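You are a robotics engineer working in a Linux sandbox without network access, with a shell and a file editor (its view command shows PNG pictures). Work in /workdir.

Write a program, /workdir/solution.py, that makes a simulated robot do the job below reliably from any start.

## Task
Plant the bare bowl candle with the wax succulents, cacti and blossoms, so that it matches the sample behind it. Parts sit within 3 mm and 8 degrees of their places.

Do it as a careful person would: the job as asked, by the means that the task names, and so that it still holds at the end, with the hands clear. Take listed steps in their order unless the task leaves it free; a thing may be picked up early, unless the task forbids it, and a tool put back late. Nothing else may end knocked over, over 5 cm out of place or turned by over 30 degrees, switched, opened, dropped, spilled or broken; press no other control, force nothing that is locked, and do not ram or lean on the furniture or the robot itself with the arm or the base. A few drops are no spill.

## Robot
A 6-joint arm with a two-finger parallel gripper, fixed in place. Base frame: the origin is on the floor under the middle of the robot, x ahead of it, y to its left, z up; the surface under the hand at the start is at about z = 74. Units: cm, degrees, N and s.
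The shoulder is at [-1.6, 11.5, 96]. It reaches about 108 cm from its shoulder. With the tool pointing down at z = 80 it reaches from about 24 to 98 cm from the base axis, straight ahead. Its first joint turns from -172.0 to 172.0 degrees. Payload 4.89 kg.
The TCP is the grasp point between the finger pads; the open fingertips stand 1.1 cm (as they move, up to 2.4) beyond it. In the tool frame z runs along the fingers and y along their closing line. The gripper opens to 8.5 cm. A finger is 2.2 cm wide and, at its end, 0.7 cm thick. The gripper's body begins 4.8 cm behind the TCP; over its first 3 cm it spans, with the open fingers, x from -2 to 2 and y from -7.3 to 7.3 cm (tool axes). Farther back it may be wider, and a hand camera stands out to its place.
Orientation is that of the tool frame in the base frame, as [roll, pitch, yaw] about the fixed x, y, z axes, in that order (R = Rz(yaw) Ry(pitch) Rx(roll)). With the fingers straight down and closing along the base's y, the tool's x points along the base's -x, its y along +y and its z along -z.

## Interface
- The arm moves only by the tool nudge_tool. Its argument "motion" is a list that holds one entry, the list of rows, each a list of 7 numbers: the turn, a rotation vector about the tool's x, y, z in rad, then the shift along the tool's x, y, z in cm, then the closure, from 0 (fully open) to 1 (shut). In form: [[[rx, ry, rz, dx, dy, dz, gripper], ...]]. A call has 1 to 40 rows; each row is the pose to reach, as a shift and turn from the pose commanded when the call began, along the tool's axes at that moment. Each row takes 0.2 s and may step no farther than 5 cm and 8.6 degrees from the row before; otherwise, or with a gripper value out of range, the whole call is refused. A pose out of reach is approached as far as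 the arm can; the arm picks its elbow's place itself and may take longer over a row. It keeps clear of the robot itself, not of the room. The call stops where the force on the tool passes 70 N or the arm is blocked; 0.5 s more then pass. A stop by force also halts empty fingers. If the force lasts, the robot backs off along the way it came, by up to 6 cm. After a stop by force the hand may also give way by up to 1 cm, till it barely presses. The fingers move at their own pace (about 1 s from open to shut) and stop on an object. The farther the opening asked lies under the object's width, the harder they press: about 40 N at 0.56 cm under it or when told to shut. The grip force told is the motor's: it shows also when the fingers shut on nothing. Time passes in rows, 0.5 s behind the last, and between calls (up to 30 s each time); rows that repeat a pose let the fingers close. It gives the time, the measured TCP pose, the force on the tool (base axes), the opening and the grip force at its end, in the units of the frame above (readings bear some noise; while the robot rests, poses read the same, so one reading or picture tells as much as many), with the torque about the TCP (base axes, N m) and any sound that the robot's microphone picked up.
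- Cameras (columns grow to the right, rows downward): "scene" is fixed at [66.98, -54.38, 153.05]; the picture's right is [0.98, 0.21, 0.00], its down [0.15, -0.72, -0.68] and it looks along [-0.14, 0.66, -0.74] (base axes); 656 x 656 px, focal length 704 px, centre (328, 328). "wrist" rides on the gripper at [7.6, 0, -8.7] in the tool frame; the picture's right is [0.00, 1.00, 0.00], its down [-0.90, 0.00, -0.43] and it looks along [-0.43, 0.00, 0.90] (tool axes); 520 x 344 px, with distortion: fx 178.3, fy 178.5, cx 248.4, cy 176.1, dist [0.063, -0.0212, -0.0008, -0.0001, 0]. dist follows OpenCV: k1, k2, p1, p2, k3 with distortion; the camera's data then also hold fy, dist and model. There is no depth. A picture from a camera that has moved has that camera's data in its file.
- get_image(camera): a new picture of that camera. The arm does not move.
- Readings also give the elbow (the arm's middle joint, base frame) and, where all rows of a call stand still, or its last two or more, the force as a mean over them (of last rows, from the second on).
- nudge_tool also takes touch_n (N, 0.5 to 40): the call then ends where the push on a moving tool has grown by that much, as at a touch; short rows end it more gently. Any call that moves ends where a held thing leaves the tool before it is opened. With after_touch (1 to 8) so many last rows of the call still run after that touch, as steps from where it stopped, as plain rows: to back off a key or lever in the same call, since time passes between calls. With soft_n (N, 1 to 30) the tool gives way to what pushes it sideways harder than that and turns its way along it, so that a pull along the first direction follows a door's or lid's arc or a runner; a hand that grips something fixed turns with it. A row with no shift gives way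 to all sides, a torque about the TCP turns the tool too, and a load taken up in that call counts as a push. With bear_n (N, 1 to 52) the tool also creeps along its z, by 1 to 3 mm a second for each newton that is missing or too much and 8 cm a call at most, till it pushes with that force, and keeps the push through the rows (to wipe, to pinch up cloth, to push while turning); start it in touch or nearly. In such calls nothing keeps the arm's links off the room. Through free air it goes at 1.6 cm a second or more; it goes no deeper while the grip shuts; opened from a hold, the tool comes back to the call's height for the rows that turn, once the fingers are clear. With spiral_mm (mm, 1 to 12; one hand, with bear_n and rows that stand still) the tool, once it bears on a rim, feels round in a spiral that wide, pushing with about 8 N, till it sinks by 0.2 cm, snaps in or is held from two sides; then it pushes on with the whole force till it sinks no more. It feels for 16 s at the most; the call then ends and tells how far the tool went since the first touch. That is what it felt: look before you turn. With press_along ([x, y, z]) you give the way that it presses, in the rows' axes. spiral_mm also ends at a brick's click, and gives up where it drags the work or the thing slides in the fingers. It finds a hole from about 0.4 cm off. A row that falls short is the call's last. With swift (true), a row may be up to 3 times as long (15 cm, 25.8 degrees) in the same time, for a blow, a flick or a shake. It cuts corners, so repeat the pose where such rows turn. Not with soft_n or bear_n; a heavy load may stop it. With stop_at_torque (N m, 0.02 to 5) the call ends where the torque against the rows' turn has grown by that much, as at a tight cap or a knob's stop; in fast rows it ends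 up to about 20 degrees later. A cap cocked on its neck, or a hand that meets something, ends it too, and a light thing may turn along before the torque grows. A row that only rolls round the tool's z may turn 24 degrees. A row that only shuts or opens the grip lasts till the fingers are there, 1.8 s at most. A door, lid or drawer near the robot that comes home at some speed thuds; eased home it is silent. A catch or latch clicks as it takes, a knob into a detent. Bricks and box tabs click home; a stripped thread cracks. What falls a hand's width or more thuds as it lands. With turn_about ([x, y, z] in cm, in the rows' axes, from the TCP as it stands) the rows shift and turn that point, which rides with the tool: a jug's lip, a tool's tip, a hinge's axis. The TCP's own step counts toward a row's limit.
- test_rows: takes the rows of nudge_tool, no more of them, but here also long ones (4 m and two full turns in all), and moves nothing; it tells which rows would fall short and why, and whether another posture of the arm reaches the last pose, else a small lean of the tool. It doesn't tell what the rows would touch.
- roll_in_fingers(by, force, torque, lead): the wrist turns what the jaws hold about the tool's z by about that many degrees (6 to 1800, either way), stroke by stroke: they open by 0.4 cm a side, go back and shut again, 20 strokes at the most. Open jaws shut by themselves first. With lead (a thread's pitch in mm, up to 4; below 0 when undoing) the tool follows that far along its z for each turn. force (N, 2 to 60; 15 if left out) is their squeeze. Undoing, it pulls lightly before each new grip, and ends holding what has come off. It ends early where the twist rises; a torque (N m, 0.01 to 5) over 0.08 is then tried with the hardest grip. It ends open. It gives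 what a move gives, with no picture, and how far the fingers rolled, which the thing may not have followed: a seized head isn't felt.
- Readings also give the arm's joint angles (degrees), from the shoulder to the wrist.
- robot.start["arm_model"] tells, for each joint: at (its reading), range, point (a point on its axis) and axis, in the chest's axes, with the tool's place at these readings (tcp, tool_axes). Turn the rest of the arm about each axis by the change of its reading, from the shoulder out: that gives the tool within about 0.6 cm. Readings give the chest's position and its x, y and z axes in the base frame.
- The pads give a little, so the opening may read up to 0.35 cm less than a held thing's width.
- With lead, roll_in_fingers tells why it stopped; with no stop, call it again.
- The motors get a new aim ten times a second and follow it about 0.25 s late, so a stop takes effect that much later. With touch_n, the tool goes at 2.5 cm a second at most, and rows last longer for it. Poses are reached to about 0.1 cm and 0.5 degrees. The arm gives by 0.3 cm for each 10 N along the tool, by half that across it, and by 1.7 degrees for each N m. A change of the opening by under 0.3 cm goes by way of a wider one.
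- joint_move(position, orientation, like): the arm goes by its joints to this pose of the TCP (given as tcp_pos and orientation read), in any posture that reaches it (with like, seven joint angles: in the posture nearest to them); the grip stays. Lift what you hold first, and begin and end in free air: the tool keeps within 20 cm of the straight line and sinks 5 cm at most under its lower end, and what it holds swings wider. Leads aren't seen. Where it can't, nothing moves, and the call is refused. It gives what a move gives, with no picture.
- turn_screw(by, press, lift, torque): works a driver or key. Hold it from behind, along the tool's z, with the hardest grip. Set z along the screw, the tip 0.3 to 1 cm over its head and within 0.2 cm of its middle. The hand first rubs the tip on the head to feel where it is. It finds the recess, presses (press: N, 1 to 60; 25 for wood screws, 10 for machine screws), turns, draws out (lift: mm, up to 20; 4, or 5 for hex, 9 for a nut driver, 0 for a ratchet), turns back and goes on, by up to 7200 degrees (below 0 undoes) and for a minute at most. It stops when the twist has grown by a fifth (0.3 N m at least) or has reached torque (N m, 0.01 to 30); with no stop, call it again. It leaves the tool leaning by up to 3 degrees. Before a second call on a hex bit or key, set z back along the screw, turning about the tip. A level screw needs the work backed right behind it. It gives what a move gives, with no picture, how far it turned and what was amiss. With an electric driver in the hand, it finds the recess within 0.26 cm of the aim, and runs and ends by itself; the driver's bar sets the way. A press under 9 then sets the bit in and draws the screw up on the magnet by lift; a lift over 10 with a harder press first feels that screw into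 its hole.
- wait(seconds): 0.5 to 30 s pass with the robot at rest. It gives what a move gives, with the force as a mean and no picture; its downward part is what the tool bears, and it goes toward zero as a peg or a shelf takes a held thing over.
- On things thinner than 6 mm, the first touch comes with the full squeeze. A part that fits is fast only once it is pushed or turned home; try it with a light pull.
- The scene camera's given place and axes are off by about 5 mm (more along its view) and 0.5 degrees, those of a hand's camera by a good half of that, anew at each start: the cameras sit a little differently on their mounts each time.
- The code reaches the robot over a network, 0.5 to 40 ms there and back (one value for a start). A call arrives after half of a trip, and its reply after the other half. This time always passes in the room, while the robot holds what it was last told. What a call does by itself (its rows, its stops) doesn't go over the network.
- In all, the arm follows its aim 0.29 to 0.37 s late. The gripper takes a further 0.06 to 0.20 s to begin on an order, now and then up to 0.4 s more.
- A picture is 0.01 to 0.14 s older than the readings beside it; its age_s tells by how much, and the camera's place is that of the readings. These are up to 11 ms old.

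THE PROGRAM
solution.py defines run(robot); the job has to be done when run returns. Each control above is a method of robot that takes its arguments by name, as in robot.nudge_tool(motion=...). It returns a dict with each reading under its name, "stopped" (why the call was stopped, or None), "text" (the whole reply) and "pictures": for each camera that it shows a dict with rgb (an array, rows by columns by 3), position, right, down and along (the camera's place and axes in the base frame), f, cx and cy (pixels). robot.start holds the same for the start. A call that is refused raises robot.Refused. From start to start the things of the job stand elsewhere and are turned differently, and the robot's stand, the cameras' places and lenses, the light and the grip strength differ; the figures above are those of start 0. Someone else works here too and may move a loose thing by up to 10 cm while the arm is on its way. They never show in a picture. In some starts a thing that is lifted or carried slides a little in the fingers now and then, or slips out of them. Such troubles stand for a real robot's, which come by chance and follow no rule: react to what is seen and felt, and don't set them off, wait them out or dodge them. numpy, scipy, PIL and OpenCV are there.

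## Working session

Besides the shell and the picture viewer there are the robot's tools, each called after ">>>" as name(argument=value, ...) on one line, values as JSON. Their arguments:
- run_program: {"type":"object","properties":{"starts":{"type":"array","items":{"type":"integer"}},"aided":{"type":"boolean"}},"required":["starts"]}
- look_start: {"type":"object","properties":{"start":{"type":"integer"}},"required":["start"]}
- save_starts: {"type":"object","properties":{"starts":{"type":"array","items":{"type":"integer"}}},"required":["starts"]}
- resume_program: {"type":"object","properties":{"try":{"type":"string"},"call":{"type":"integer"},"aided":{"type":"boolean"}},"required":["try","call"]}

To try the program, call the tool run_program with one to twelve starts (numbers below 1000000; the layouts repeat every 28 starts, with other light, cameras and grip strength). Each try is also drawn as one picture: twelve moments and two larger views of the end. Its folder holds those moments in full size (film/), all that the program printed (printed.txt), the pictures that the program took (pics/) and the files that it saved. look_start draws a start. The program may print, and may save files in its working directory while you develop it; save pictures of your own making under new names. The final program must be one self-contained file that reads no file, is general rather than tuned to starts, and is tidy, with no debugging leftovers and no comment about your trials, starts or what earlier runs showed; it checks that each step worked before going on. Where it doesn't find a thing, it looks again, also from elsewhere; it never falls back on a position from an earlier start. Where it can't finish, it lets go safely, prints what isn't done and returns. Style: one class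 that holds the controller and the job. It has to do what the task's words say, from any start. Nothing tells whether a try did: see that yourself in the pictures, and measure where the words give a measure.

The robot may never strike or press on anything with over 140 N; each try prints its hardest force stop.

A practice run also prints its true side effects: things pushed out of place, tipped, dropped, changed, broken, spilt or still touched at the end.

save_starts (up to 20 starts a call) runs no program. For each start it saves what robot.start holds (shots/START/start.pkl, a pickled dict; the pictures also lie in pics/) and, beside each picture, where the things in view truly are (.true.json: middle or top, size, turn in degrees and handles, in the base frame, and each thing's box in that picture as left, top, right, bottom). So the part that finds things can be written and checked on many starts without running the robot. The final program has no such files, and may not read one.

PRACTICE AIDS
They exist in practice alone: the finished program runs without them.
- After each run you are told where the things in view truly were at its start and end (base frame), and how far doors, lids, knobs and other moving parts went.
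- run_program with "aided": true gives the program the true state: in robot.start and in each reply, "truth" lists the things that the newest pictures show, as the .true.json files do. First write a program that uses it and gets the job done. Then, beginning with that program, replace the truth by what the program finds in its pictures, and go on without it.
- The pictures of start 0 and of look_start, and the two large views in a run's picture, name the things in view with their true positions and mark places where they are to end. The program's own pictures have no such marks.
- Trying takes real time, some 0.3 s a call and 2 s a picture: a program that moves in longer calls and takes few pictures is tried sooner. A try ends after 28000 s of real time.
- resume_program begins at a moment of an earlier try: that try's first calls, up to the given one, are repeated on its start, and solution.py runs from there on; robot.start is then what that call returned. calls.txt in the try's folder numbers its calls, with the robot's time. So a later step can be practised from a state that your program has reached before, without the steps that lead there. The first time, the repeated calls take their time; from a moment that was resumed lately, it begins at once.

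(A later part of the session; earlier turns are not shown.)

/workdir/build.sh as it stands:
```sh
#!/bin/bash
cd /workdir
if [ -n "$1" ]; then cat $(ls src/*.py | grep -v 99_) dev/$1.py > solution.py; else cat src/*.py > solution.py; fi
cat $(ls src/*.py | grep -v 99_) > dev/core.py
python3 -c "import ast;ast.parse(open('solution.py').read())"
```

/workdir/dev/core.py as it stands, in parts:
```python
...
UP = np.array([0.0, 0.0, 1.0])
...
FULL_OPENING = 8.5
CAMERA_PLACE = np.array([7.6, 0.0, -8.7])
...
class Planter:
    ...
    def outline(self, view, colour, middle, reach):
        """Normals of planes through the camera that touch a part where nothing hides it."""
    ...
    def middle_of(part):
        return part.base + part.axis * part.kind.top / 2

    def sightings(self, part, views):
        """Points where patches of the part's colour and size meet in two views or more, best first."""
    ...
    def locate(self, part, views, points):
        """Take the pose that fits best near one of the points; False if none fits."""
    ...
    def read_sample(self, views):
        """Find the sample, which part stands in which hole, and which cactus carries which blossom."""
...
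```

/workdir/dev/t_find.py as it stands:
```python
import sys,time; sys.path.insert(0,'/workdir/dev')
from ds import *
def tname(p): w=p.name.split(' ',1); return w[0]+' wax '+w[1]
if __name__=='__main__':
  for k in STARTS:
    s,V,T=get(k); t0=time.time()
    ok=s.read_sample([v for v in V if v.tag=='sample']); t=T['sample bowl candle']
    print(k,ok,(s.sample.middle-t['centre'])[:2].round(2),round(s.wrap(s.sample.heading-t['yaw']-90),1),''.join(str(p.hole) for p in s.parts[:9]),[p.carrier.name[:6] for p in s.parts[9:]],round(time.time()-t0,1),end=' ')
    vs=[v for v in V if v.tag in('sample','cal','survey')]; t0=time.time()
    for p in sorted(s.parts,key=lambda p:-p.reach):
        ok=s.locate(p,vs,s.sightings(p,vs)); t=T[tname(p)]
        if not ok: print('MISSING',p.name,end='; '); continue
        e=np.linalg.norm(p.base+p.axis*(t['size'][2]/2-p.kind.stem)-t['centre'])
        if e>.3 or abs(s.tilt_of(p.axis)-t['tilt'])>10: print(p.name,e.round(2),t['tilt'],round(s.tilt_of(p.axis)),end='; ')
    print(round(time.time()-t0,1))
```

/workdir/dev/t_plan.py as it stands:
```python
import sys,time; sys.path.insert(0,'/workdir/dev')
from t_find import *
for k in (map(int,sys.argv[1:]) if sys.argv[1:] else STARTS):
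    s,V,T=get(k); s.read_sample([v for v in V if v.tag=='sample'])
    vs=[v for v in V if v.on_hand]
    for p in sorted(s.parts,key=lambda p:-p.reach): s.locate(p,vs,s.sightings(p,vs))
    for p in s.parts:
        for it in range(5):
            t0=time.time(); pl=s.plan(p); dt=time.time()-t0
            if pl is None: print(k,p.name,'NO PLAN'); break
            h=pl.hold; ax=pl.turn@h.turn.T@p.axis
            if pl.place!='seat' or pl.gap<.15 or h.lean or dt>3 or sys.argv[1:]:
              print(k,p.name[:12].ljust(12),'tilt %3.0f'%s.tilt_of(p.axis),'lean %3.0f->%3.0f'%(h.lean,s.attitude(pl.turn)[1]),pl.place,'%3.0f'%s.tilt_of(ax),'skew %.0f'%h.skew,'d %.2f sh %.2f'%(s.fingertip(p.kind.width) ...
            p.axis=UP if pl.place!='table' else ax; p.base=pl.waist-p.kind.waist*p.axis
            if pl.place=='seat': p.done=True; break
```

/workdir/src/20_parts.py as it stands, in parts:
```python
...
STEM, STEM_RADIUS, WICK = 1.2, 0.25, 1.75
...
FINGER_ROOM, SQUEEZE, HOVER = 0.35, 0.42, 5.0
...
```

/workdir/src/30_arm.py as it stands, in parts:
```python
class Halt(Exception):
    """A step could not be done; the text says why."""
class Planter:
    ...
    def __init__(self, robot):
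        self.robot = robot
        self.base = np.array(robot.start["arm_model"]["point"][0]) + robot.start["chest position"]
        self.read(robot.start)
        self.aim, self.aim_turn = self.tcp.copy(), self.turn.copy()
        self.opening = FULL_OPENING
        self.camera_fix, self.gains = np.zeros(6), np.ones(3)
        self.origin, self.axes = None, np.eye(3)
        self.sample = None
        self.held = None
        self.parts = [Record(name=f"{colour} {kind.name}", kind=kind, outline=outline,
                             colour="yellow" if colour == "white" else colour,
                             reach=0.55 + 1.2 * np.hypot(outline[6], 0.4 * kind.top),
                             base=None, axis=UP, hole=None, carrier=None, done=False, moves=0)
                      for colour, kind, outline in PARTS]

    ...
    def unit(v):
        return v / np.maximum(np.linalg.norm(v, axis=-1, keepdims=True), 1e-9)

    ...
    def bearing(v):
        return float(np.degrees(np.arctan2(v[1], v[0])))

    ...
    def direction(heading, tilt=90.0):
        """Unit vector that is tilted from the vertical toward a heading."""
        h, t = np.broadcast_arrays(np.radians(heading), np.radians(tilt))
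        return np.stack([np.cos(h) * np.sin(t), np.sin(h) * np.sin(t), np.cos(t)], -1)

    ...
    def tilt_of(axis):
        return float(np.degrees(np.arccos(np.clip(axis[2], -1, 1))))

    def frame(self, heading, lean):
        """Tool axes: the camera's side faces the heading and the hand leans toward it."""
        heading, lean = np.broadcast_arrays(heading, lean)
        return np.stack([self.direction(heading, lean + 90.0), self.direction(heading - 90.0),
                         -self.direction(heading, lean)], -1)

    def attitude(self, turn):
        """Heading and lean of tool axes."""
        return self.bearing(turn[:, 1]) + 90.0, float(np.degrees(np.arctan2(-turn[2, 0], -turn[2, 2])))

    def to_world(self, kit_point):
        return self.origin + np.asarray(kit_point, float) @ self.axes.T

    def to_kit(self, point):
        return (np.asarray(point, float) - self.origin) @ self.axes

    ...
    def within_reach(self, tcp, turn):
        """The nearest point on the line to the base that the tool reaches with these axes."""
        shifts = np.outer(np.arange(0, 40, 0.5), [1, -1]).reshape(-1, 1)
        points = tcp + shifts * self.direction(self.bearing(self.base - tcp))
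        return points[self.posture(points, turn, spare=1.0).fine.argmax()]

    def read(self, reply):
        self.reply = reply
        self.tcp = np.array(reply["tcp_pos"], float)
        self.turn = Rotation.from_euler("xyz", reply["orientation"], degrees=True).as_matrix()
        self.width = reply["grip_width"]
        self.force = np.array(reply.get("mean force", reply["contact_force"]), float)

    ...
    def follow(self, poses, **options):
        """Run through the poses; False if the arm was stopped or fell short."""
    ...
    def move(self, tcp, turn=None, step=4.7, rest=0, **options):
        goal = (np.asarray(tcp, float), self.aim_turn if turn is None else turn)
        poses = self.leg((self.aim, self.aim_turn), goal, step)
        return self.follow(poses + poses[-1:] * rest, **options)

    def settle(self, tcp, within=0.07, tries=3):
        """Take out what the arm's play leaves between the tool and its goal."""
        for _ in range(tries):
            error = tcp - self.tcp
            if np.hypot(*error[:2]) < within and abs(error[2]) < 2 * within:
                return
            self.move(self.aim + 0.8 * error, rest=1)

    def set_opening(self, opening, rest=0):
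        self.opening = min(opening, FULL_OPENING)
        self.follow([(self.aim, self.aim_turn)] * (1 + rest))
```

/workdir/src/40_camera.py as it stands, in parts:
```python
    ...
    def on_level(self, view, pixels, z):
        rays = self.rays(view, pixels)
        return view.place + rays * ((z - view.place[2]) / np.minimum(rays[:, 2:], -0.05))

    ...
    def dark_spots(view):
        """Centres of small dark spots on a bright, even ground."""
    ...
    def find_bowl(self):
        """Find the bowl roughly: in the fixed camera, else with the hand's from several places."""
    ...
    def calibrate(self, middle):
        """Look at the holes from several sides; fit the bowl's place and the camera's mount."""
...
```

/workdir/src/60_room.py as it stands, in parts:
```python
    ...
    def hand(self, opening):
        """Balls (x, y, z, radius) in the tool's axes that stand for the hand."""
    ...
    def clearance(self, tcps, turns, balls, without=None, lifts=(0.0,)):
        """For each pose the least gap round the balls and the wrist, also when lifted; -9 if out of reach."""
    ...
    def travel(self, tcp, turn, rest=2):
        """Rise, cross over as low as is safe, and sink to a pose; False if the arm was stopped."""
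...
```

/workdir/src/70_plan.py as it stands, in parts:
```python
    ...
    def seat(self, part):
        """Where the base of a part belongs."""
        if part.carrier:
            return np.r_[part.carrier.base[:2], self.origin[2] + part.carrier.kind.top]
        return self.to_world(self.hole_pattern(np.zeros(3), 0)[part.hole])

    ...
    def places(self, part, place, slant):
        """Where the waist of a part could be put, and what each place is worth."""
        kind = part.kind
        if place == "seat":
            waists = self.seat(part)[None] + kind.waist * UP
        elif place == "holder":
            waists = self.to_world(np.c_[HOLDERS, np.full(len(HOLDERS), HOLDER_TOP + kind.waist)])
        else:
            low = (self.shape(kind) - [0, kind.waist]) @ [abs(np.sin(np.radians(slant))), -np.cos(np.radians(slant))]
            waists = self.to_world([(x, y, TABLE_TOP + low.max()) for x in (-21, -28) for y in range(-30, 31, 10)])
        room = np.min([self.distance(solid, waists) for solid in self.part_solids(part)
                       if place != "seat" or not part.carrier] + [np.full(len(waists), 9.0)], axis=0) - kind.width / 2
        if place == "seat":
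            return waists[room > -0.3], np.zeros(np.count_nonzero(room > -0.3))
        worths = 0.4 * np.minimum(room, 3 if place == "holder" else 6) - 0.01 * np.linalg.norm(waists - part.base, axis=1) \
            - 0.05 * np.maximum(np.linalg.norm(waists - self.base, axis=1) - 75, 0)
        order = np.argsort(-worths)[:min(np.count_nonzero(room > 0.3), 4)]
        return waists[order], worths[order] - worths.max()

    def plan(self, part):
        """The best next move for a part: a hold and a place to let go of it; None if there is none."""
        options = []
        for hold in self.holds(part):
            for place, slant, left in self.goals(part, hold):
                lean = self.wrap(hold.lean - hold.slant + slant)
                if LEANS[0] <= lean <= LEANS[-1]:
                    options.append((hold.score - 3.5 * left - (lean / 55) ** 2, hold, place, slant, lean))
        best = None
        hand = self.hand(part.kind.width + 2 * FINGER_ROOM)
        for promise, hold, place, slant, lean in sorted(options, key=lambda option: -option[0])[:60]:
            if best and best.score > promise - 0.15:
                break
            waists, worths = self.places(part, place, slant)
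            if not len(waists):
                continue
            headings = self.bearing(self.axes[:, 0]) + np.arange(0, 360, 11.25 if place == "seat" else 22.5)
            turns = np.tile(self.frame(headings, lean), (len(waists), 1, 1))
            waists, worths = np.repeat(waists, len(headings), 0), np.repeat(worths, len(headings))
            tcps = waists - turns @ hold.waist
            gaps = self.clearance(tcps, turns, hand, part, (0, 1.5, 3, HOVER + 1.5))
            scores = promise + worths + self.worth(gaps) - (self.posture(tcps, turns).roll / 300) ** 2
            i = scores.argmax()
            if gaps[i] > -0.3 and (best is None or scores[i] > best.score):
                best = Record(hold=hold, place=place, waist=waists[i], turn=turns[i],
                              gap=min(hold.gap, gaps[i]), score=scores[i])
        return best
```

```bash
cd /workdir && python3 - <<'E'
s=open('src/70_plan.py').read()
s=s.replace("""            - (0.06 * np.abs(lean) if tilt < 1 else 1.6 * (kind.depths[-1] - depth)) \\
""","""            - (0.06 * np.abs(lean) if tilt < 1 else 0) - (1.2 if tilt < 1 else 3.0) * (kind.depths[-1] - depth) \\
""")
s=s.replace("""            headings = self.bearing(self.axes[:, 0]) + np.arange(0, 360, 11.25 if place == "seat" else 22.5)
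            turns""","""            headings = self.bearing(self.axes[:, 0]) + {"seat": np.arange(0, 360, 11.25), "holder": np.arange(0, 360, 22.5),
                                                        "table": np.array([90, -90, 70, -70, 110, -110])}[place]
            turns""")
s=s.replace("for x in (-21, -28)","for x in (-20, -26)")
open('src/70_plan.py','w').write(s)
E
cat > src/80_job.py <<'E'

    # ------------------------------------------------------------------ looking round

    def look_from(self, camera, heading, lean=0.0):
        """A picture from a place of the hand camera, or from as near to it as is safe."""
        self.opening = FULL_OPENING
        turn = self.frame(heading, lean)
        tcps = np.array([self.within_reach(camera + lift * UP - turn @ CAMERA_PLACE, turn) for lift in range(16)])
        gaps = self.clearance(tcps, np.tile(turn, (len(tcps), 1, 1)), self.hand(FULL_OPENING))
        self.travel(tcps[np.minimum(gaps, 2.0).argmax()], turn)
        return self.look()

    def study_sample(self):
        heading, views = self.bearing(-self.axes[:, 0]), []
        for spots in ([(13, -10, 27), (13, 12, 27)], [(17, 0, 29), (8, -20, 28)], [(8, 22, 28), (2, 0, 30)]):
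            views += [self.look_from(self.to_world(spot), heading, 10) for spot in spots]
            if self.read_sample(views):
                return views
        raise Halt("the sample could not be read")

    def search(self, parts, views=()):
        """Look over the table, first round the board and then farther out, till the parts are found."""
        views, heading = list(views), self.bearing(-self.axes[:, 0])
        rounds = ([(3, 12), (3, 32), (-15, 32), (-15, 12), (-15, -12), (-15, -32), (3, -32), (3, -12)],
                  [(12, -24), (8, -44), (-10, -44), (-30, -40), (-30, -20), (-12, 0), (-30, 20), (-30, 40), (-10, 44),
                   (8, 44), (12, 24)])
        for part in parts:
            part.base = None
        for spots in rounds:
            views += [self.look_from(self.to_world([*spot, 22]), heading) for spot in spots]
            for part in sorted(parts, key=lambda part: -part.reach):
                if part.base is None:
                    self.locate(part, views, self.sightings(part, views))
            if all(part.base is not None for part in parts):
                return

    def observe(self, point, wanted):
        """Look closely at a place from three sides or more and update the parts there; True if all wanted are seen."""
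        heading = self.bearing(self.base - point)
        out, side = -self.direction(heading), self.direction(heading + 90)
        if (self.aim - point) @ side < 0:
            side = -side
        views, seen = [], set()
        for offsets in ([(2, 11), (-11, 0), (2, -11)], [(-7, -9), (4, 0), (-7, 9)]):
            views += [self.look_from(point + a * out + b * side + 17.5 * UP, heading) for a, b in offsets]
            for part in sorted(self.parts, key=lambda part: -part.reach):
                points = [p for p in self.sightings(part, views) if np.linalg.norm(p - point) < 13]
                if part.base is not None and np.linalg.norm(self.middle_of(part) - point) < 11:
                    points = [self.middle_of(part)] + [p for p in points if np.linalg.norm(p - self.middle_of(part)) > 2.5]
                if (part in wanted or not part.done) and self.locate(part, views, points):
                    seen.add(part.name)
            if all(part.name in seen for part in wanted):
                return True
        return False

    def misfit(self, part, view):
        """How badly a picture fits the pose that a part is thought to have."""
        normals = self.outline(view, part.colour, self.middle_of(part), part.reach)
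        if len(normals) < 5:
            return 9.0
        slopes = np.degrees(np.arcsin(np.clip(normals @ part.axis, -1, 1)))
        misses = normals @ (part.base - view.place) + np.interp(slopes, np.arange(-90, 91, 15), part.outline)
        return np.log1p((misses / 0.15) ** 2).mean()

    def hole_near(self, view, point):
        """The mouth of the hole that a picture shows near a point, or None."""
        spots = self.dark_spots(view)
        if len(spots):
            mouths = self.on_level(view, spots, point[2] - 0.05) + 0.05 * UP
            nearest = mouths[np.linalg.norm(mouths - point, axis=1).argmin()]
            if np.linalg.norm(nearest - point) < 0.6:
                return nearest
        return None

    # ------------------------------------------------------------------ handling

    def gripping(self):
        return self.width > self.opening + 0.12

    def lower(self, tcp, touch=4.0, step=0.16):
        """Sink gently to a point or a touch; how far above the point the tool ended."""
        self.move(tcp, step=step, rest=1, touch_n=touch)
        return self.tcp[2] - tcp[2]

    def withdraw(self, height=HOVER):
        self.move(self.aim + min(height, 2.0) * UP, step=0.6)
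        if height > 2.0:
            self.move(self.within_reach(self.aim + (height - 2.0) * UP, self.aim_turn), step=1.5, rest=1)

    def let_go(self):
        self.set_opening(max(self.width, self.opening) + 2 * FINGER_ROOM, rest=2)
        self.held = None
        self.withdraw(HOVER + 1.5)

    def pick(self, part, hold):
        """Grip and lift a part; False if it was not there."""
        kind = part.kind
        self.opening = kind.width + 2 * FINGER_ROOM
        if not self.travel(hold.tcp + HOVER * UP, hold.turn):
            return False
        if self.misfit(part, self.look()) > 1.2 and not part.doubted:
            part.doubted = True
            return False
        part.doubted = False
        if self.lower(hold.tcp + 1.2 * UP, 6.0, 0.45) < 0.3:
            self.settle(hold.tcp + 1.2 * UP)
            self.lower(self.aim - 1.2 * UP, 5.0, 0.25)
        if self.tcp[2] < hold.tcp[2] + 0.35:
            self.set_opening(kind.width - SQUEEZE, rest=3)
            if self.gripping():
                waist = (part.base + kind.waist * part.axis - self.tcp) @ self.turn * [1, 0, 1]
                axis = self.unit(part.axis @ self.turn * [1, 0, 1])
                self.held = Record(part=part, base=waist - kind.waist * axis, axis=axis, waist=waist)
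                self.withdraw()
                if self.gripping():
                    return True
        self.let_go()
        return False

    def insert(self, tcp):
        """Put the held part's stem into the hole under it."""
        if self.lower(tcp + (STEM + 0.6) * UP, 5.0, 0.45) < 0.3:
            self.settle(tcp + (STEM + 0.6) * UP)
        goal = np.r_[self.aim[:2], tcp[2] - 0.15]
        if self.lower(goal) > 0.55 and self.gripping():
            self.follow([(self.aim, self.aim_turn)] * 3, bear_n=9, spiral_mm=5,
                        press_along=list(map(float, -UP @ self.aim_turn)))
        return self.tcp[2] < tcp[2] + 0.5

    def thread(self, tcp):
        """Slip the held blossom over the wick under it, feeling round in small steps if it meets the tip."""
        above = tcp + (WICK + 0.3) * UP
        self.lower(above + 0.5 * UP, 5.0, 0.45)
        offsets = np.vstack([np.zeros(3), 0.17 * self.direction(np.arange(0, 360, 60)),
                             0.34 * self.direction(np.arange(15, 360, 30))])
        for offset in offsets:
            self.move(above + offset, step=0.4, rest=1)
            self.settle(above + offset, within=0.05, tries=4)
            if self.lower(np.r_[self.aim[:2], tcp[2] - 0.1], 2.5, 0.12) < 0.7 or not self.gripping():
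                break
        return self.tcp[2] < tcp[2] + 0.6

    def put(self, part, plan):
        """Carry the held part to its place and let go; False if it was lost or did not go in."""
        held, kind = self.held, part.kind
        axis = plan.turn @ held.axis
        base = plan.waist - kind.waist * (axis if plan.place == "table" else UP)
        tcp = base - plan.turn @ held.base
        placed = self.travel(tcp + (HOVER + 1.5) * UP, plan.turn) and self.gripping()
        if placed and plan.place == "table":
            self.lower(tcp + 1.0 * UP, 5.0, 0.45)
            self.lower(tcp - 0.6 * UP, 3.0)
        elif placed and kind.stem:
            mouth = self.hole_near(self.look(), base)
            if mouth is not None:
                tcp, base = tcp + mouth - base, mouth
            placed = self.insert(tcp)
        elif placed:
            placed = self.thread(tcp)
        placed = placed and self.gripping()
        part.base, part.axis = (base, axis if plan.place == "table" else UP)
        self.let_go()
        return placed

    # ------------------------------------------------------------------ the job

    def in_place(self, part):
        return part.base is not None and self.tilt_of(part.axis) < 8 and (not part.carrier or part.carrier.done) \
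            and np.linalg.norm(part.base - self.seat(part)) < 0.35

    def choose(self):
        """The first part in the order that can be moved freely, else the one that is least hemmed in."""
        plans = []
        for part in self.parts:
            if not part.done and part.base is not None and part.moves < 12 and (not part.carrier or part.carrier.done):
                plan = self.plan(part)
                if plan and plan.gap > 0.1:
                    return part
                plans.append((plan.gap if plan else -9, part))
        return max(plans, key=lambda pair: pair[0] - 0.1 * pair[1].moves)[1] if plans else None

    def advance(self, part):
        """Look at a part and bring it one move nearer to its place."""
        part.moves += 1
        if part.carrier:
            self.inspect([part.carrier])
            if not part.carrier.done:
                return
        if not self.observe(self.middle_of(part), [part]):
            self.search([part])
            return
        part.done = self.in_place(part)
        plan = None if part.done else self.plan(part)
        if plan and self.pick(part, plan.hold) and self.put(part, plan) and plan.place == "seat":
            part.done = self.misfit(part, self.look()) < 1.2

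    def inspect(self, parts):
        """Check that planted parts sit in their places."""
        self.observe(np.mean([self.middle_of(part) for part in parts], axis=0), parts)
        for part in parts:
            part.done = self.in_place(part)

    def work(self):
        views = self.calibrate(self.find_bowl())
        views += self.study_sample()
        self.search(self.parts, views)
        for _ in range(3):
            while part := self.choose():
                self.advance(part)
            self.inspect([part for part in self.parts if part.done])
            if all(part.done for part in self.parts):
                return
E
sed -i 's/done=False, moves=0)/done=False, doubted=False, moves=0)/' src/30_arm.py
sed -i 's/(part in wanted or not part.done)/(any(part is other for other in wanted) or not part.done)/' src/80_job.py
cat > dev/logrun.py <<'E'


import pickle, time, traceback
class Spy:
    """Passes calls on, keeps the truth and logs stops."""
    def __init__(self, robot):
        self.r = robot; self.start = robot.start; self.Refused = robot.Refused; self.truth = {}; self.n = 0; self.t = 0; self.f = open('log.txt', 'w'); self.trace = []
    def log(self, *a):
        print('%4d %5.0f' % (self.n, self.t), *a, file=self.f, flush=True)
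    def __getattr__(self, name):
        def call(**kw):
            r = getattr(self.r, name)(**kw); self.n += 1; self.t = r.get('time', self.t)
            for t in r.get('truth', []): self.truth[t['name'].replace(' wax', '')] = t
            if r.get('stopped') and (not 'touch' in r['stopped']): self.log('   stopped:', r['stopped'][:200])
            if 'spiral_mm' in kw or 'sound' in r['text'].lower() or 'heard' in r['text'].lower(): self.log('   text:', ' | '.join(l for l in r['text'].split('\n') if not l.startswith(('time', 'tcp', 'orient', 'contact', 'ft_', 'grip', 'joint', 'elbow', 'chest', 'mean')))[:300])
            if 'tcp_pos' in r: self.trace.append(dict(n=self.n, t=self.t, tcp=r['tcp_pos'], ori=r['orientation'], w=r['grip_width'], g=r['gripper_force'], f=r['contact_force'], stopped=r['stopped'], truth=dict(self.truth), kw={k: v for k, v in kw.items() if k != 'motion'}))
            return r
        return call

def r2(v): return np.round(v, 2).tolist()
class Dev(Planter):
    views = []
    def L(self, *a): self.robot.log(*a)
    def err(self, p):
        t = self.robot.truth.get(p.name)
        if not t or p.base is None: return ''
        return 'err %s true tilt %s' % (r2(p.base + p.axis * (t['size'][2] / 2 - p.kind.stem) - t['centre']), t['tilt'])
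    def inhand(self):
        if not self.held: return ''
        p = self.held.part; t = self.robot.truth.get(p.name)
        if not t: return 'w %.2f' % self.width
        return 'w %.2f inhand %s tilt %s' % (self.width, r2((np.array(t['centre']) - self.tcp) @ self.turn - self.held.base - self.held.axis * (t['size'][2] / 2 - p.kind.stem)), t['tilt'])
    def look(self, camera='wrist'):
        v = super().look(camera); v.n = self.robot.n
        self.views.append({k: x for k, x in vars(v).items() if k != 'blobs'} | dict(held=self.held and dict(name=self.held.part.name, base=self.held.base, axis=self.held.axis), truth=dict(self.robot.truth)))
        return v
    def search(self, parts, views=()):
        self.L('SEARCH', [p.name for p in parts] if len(parts) < 11 else 'all'); super().search(parts, views)
        for p in parts:
            if p.base is None: self.L('  NOT FOUND', p.name)
    def observe(self, point, wanted):
        ok = super().observe(point, wanted)
        for p in wanted: self.L('seen' if ok else 'UNSEEN', p.name, p.base is not None and r2(self.to_kit(p.base)), 'tilt %.0f' % self.tilt_of(p.axis), self.err(p))
        return ok
    def misfit(self, part, view):
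        m = super().misfit(part, view); self.L('  misfit %.2f' % m); return m
    def hole_near(self, view, point):
        m = super().hole_near(view, point); self.L('  hole', None if m is None else r2(m - point), self.inhand()); return m
    def pick(self, part, hold):
        ok = super().pick(part, hold); self.L('  pick' if ok else '  PICK FAILED', 'lean', hold.lean, 'gap %.2f skew %.0f' % (hold.gap, hold.skew), self.inhand()); return ok
    def put(self, part, plan):
        ok = super().put(part, plan); self.L('  put' if ok else '  PUT FAILED', plan.place, 'lean %.0f gap %.2f' % (self.attitude(plan.turn)[1], plan.gap), 'tilt %.0f' % self.tilt_of(part.axis), self.err(part)); return ok
    def lower(self, tcp, *a):
        h = super().lower(tcp, *a)
        if self.reply['stopped'] or h > .3: self.L('    touch at %.2f' % h, 'xy', r2((self.tcp - tcp)[:2]), 'F', r2(self.force), self.inhand())
        return h

def run(robot):
    spy = Spy(robot); s = Dev(spy)
    try:
        s.work()
    except Exception:
        spy.log(traceback.format_exc()); print(traceback.format_exc()[-300:])
    print('undone', [p.name for p in s.parts if not p.done], 'moves', sum(p.moves for p in s.parts), 't', round(spy.t))
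    pickle.dump(dict(views=s.views, trace=spy.trace, truth=spy.truth, origin=s.origin, axes=s.axes, fix=s.camera_fix, gains=s.gains, sample=s.sample and vars(s.sample)), open('log.pkl', 'wb'))
E
./build.sh logrun; python3 dev/t_plan.py | awk '{print}' | grep -v "tilt  4[0-9].*holder" | head -50
```

```text
0 red succulen tilt 178 lean -18-> 23 table 137 skew 0 d 0.60 sh 0.00 gaps 0.36 0.36 t 1.0
0 red succulen tilt 137 lean -45-> 43 table  49 skew 0 d 0.33 sh 0.00 gaps 0.49 0.49 t 0.5
0 orange ball  tilt 112 lean   9->-13 table  90 skew 0 d 1.10 sh 0.00 gaps 0.43 0.43 t 0.7
0 orange ball  tilt  90 lean   0-> -0 table  90 skew 0 d 1.10 sh 0.00 gaps 0.75 0.75 t 0.6
0 orange ball  tilt  90 lean   0-> -0 table  90 skew 0 d 1.10 sh 0.00 gaps 0.75 0.75 t 0.6
0 orange ball  tilt  90 lean   0-> -0 table  90 skew 0 d 1.10 sh 0.00 gaps 0.75 0.75 t 0.6
0 orange ball  tilt  90 lean   0->  0 table  90 skew 0 d 1.10 sh 0.00 gaps 0.75 0.75 t 0.6
1 red succulen tilt 134 lean  27->-59 table  50 skew 11 d 0.60 sh 0.00 gaps 0.47 0.35 t 0.4
1 red succulen tilt  50 lean   9->-41 holder   0 skew 0 d 0.90 sh 0.00 gaps 0.54 0.54 t 0.3
2 blue succule tilt 137 lean -62-> 26 table  49 skew 0 d 0.60 sh -0.45 gaps 0.56 0.37 t 0.5
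3 red succulen tilt 178 lean  18->-23 table 137 skew 0 d 0.60 sh 0.00 gaps 0.43 0.43 t 1.1
3 red succulen tilt 137 lean  27->-61 table  49 skew 0 d 0.60 sh 0.00 gaps 0.47 0.35 t 0.5
3 teal succule tilt 177 lean  -9-> 31 table 137 skew 0 d 0.60 sh 0.00 gaps 0.46 0.42 t 0.8
3 teal succule tilt 137 lean -45-> 43 table  49 skew 0 d 0.33 sh 0.00 gaps 0.49 0.49 t 0.4
3 blue succule tilt 113 lean -27-> 37 table  49 skew 0 d 0.90 sh 0.00 gaps 0.37 0.22 t 0.3
3 green column tilt  89 lean  45->-44 holder   0 skew 0 d 1.00 sh 0.45 gaps 0.17 0.17 t 0.2
6 red succulen tilt 176 lean  -9-> 32 table 137 skew 4 d 0.60 sh 0.00 gaps 0.50 0.42 t 1.1
6 red succulen tilt 137 lean -45-> 43 table  49 skew 0 d 0.33 sh 0.00 gaps 0.49 0.49 t 0.5
12 yellow succu tilt  50 lean  -9-> 41 holder   0 skew 0 d 0.90 sh 0.00 gaps 0.44 0.44 t 0.3
12 pink ball ca tilt 141 lean -18-> 33 table  90 skew 0 d 1.10 sh 0.00 gaps 0.49 0.33 t 0.9
12 pink ball ca tilt  90 lean -45-> 45 holder   0 skew 0 d 1.10 sh -0.45 gaps 0.61 0.61 t 0.7
13 green column tilt  90 lean  45->-45 holder   0 skew 0 d 1.00 sh 0.45 gaps 0.36 0.36 t 0.2
14 blue succule tilt 177 lean   0->-42 table 137 skew 3 d 0.60 sh 0.00 gaps 0.52 0.32 t 0.5
14 blue succule tilt 137 lean  27->-61 table  49 skew 0 d 0.60 sh 0.00 gaps 0.47 0.35 t 0.5
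14 green column tilt  89 lean  45->-44 holder   0 skew 0 d 1.00 sh 0.45 gaps 0.31 0.31 t 0.2
15 red succulen tilt  11 lean  -9->  2 holder   0 skew 0 d 0.90 sh 0.00 gaps 0.88 0.88 t 0.8
15 green column tilt  89 lean  45->-44 holder   0 skew 0 d 1.00 sh 0.45 gaps 0.29 0.29 t 0.2
20 red succulen tilt 156 lean  -9-> 10 table 137 skew 0 d 0.90 sh 0.00 gaps 0.51 0.43 t 0.8
20 red succulen tilt 137 lean  27->-62 table  50 skew 10 d 0.60 sh 0.00 gaps 0.47 0.35 t 0.4
20 red succulen tilt  50 lean   9->-41 holder   0 skew 0 d 0.90 sh 0.00 gaps 0.54 0.54 t 0.4
20 green succul tilt 163 lean   0->-27 table 137 skew 4 d 0.60 sh 0.00 gaps 0.55 0.48 t 0.5
20 green succul tilt 137 lean  27->-61 table  49 skew 0 d 0.60 sh 0.00 gaps 0.47 0.35 t 0.6
23 yellow succu tilt  51 lean -18-> 33 holder   0 skew 0 d 0.90 sh -0.45 gaps -0.25 -0.25 t 0.4
23 teal succule tilt   9 lean   0->  9 holder   0 skew 0 d 0.90 sh 0.00 gaps 0.93 0.93 t 0.9
23 green column tilt  91 lean  45->-46 holder   0 skew 0 d 1.00 sh 0.45 gaps 0.29 0.29 t 0.2
26 red succulen tilt 178 lean  18->-23 table 137 skew 1 d 0.60 sh 0.00 gaps 0.45 0.45 t 0.8
26 red succulen tilt 137 lean  27->-61 table  49 skew 0 d 0.60 sh 0.00 gaps 0.47 0.35 t 0.5
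26 pink ball ca tilt  87 lean  27->-60 holder   0 skew 0 d 1.10 sh 0.45 gaps 0.25 0.25 t 0.5
26 green column tilt  92 lean -54-> 38 holder   0 skew 0 d 1.00 sh -0.45 gaps -0.41 -0.41 t 0.2/workdir/dev/core.py:791: RuntimeWarning: invalid value encountered in arcsin
  skew = np.degrees(np.arcsin(np.abs(self.direction(heading - 90) @ part.axis)))
```

>>> run_program(starts=[0,3,26], aided=true)

```text
start 0: the program ran to its end; ended at 1107 s after 653 calls; force stops 0; side effects: none; picture: runs/009_start0/film.png
truly, at the start (base frame, cm): green wax succulent middle [63.3, -13.0, 77.1], turned -90.0 degrees; purple wax succulent middle [63.3, 21.0, 77.0], turned -90.0 degrees; teal wax succulent middle [63.3, -22.0, 77.0], turned -90.0 degrees; pink wax ball cactus middle [47.2, 4.9, 77.0], turned -30.0 degrees; yellow wax succulent middle [55.3, 21.0, 77.0], turned -90.0 degrees; orange wax ball cactus middle [43.5, -20.6, 75.6], turned -35.0 degrees; red wax succulent middle [67.0, 24.5, 76.7], turned -22.0 degrees; blue wax succulent middle [53.1, -11.1, 76.2], turned 13.0 degrees; green wax column cactus middle [79.6, 28.9, 78.6], turned -75.0 degrees; pink wax blossom middle [71.3, 21.0, 76.7], turned -90.0 degrees; white wax blossom middle [55.3, -22.0, 76.7], turned -90.0 degrees
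truly, at the end (base frame, cm): green wax succulent middle [56.6, 1.5, 79.8], turned -63.0 degrees; purple wax succulent middle [60.2, -2.1, 79.7], turned -45.0 degrees; teal wax succulent middle [65.2, -2.2, 79.7], turned -104.0 degrees; pink wax ball cactus middle [68.7, 1.4, 81.0], turned -31.0 degrees; yellow wax succulent middle [68.8, 6.5, 79.7], turned -81.0 degrees; orange wax ball cactus middle [42.5, -15.5, 75.8], turned -159.0 degrees; red wax succulent middle [60.3, 10.0, 79.8], turned 99.0 degrees; blue wax succulent middle [56.7, 6.5, 79.8], turned 7.0 degrees; green wax column cactus middle [62.7, 4.0, 82.6], turned -102.0 degrees; pink wax blossom middle [62.7, 4.1, 85.9], turned -101.0 degrees; white wax blossom middle [68.7, 1.3, 82.7], turned -56.0 degrees; bare bowl candle middle [62.7, 3.9, 77.3], turned -90.0 degrees; bowl candle board middle [62.3, 4.0, 75.4], turned -90.0 degrees; sample bowl candle middle [88.3, 11.8, 81.7], turned -93.0 degrees
undone ['purple succulent', 'orange ball cactus'] moves 28 t 1107

start 3: the program ran to its end; ended at 1355 s after 869 calls; force stops 0; side effects: none; picture: runs/009_start3/film.png
truly, at the start (base frame, cm): green wax succulent middle [75.2, 21.5, 77.1], turned -45.0 degrees; purple wax succulent middle [51.1, 45.5, 77.0], turned -45.0 degrees; teal wax succulent middle [83.8, 21.5, 76.6], turned 113.0 degrees; pink wax ball cactus middle [35.3, 42.5, 77.9], turned -24.0 degrees; yellow wax succulent middle [46.3, 42.5, 76.2], turned -9.0 degrees; orange wax ball cactus middle [81.1, 2.8, 77.0], turned -167.0 degrees; red wax succulent middle [52.1, 50.6, 76.7], turned -84.0 degrees; blue wax succulent middle [72.1, 19.7, 76.8], turned 21.0 degrees; green wax column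 cactus middle [38.1, 49.5, 76.4], turned -109.0 degrees; pink wax blossom middle [56.8, 51.1, 76.7], turned -45.0 degrees; white wax blossom middle [75.9, 9.4, 76.7], turned -45.0 degrees
truly, at the end (base frame, cm): green wax succulent middle [60.1, 26.8, 79.8], turned -31.0 degrees; purple wax succulent middle [65.1, 26.8, 79.7], turned -105.0 degrees; teal wax succulent middle [68.7, 30.3, 79.7], turned 102.0 degrees; pink wax ball cactus middle [68.7, 35.4, 81.0], turned 156.0 degrees; yellow wax succulent middle [65.1, 39.0, 79.7], turned -11.0 degrees; orange wax ball cactus middle [60.1, 39.0, 81.0], turned 163.0 degrees; red wax succulent middle [56.5, 35.4, 79.8], turned 78.0 degrees; blue wax succulent middle [56.5, 30.4, 79.8], turned 33.0 degrees; green wax column cactus middle [62.6, 32.9, 82.6], turned -103.0 degrees; pink wax blossom middle [62.6, 32.9, 85.9], turned -53.0 degrees; white wax blossom middle [68.7, 35.3, 82.7], turned -22.0 degrees; bare bowl candle middle [62.6, 32.9, 77.3], turned -45.0 degrees; bowl candle board middle [62.4, 32.7, 75.4], turned -45.0 degrees; sample bowl candle middle [82.2, 50.7, 81.7], turned -47.0 degrees
undone ['yellow succulent', 'pink ball cactus', 'white blossom'] moves 41 t 1355

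start 26: the program ran to its end; ended at 901 s after 581 calls; force stops 0; side effects: none; picture: runs/009_start26/film.png
truly, at the start (base frame, cm): green wax succulent middle [63.3, -8.0, 77.1], turned -90.0 degrees; purple wax succulent middle [65.7, 27.9, 76.2], turned 123.0 degrees; teal wax succulent middle [63.3, -17.0, 77.0], turned -90.0 degrees; pink wax ball cactus middle [83.7, 29.5, 75.9], turned -128.0 degrees; yellow wax succulent middle [55.3, 26.0, 77.0], turned -90.0 degrees; orange wax ball cactus middle [60.0, -24.1, 77.9], turned 11.0 degrees; red wax succulent middle [78.2, 34.5, 75.8], turned -153.0 degrees; blue wax succulent middle [55.3, -8.0, 77.1], turned -90.0 degrees; green wax column cactus middle [62.9, 37.7, 76.4], turned 98.0 degrees; pink wax blossom middle [71.3, 26.0, 76.7], turned -90.0 degrees; white wax blossom middle [55.3, -17.0, 76.7], turned -90.0 degrees; bare bowl candle middle [62.8, 9.0, 77.3], turned -90.0 degrees; bowl candle board middle [62.3, 9.0, 75.4], turned -90.0 degrees; sample bowl candle middle [89.0, 7.1, 81.7], turned -90.0 degrees
truly, at the end (base frame, cm): green wax succulent middle [56.7, 6.5, 79.8], turned -50.0 degrees; purple wax succulent middle [60.3, 2.9, 79.7], turned 122.0 degrees; teal wax succulent middle [65.3, 2.8, 79.7], turned -105.0 degrees; pink wax ball cactus middle [68.9, 6.4, 81.0], turned 173.0 degrees; yellow wax succulent middle [68.9, 11.5, 79.7], turned -92.0 degrees; orange wax ball cactus middle [65.3, 15.1, 81.0], turned 87.0 degrees; red wax succulent middle [60.3, 15.0, 79.8], turned -98.0 degrees; blue wax succulent middle [56.7, 11.5, 79.8], turned -60.0 degrees; green wax column cactus middle [62.9, 37.7, 76.4], turned 98.0 degrees; pink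 wax blossom middle [71.3, 26.0, 76.7], turned -90.0 degrees; white wax blossom middle [68.9, 6.4, 82.7], turned -79.0 degrees; bare bowl candle middle [62.8, 9.0, 77.3], turned -90.0 degrees; bowl candle board middle [62.3, 9.0, 75.4], turned -90.0 degrees; sample bowl candle middle [89.0, 7.1, 81.7], turned -90.0 degrees
undone ['green column cactus', 'pink blossom'] moves 27 t 901
```

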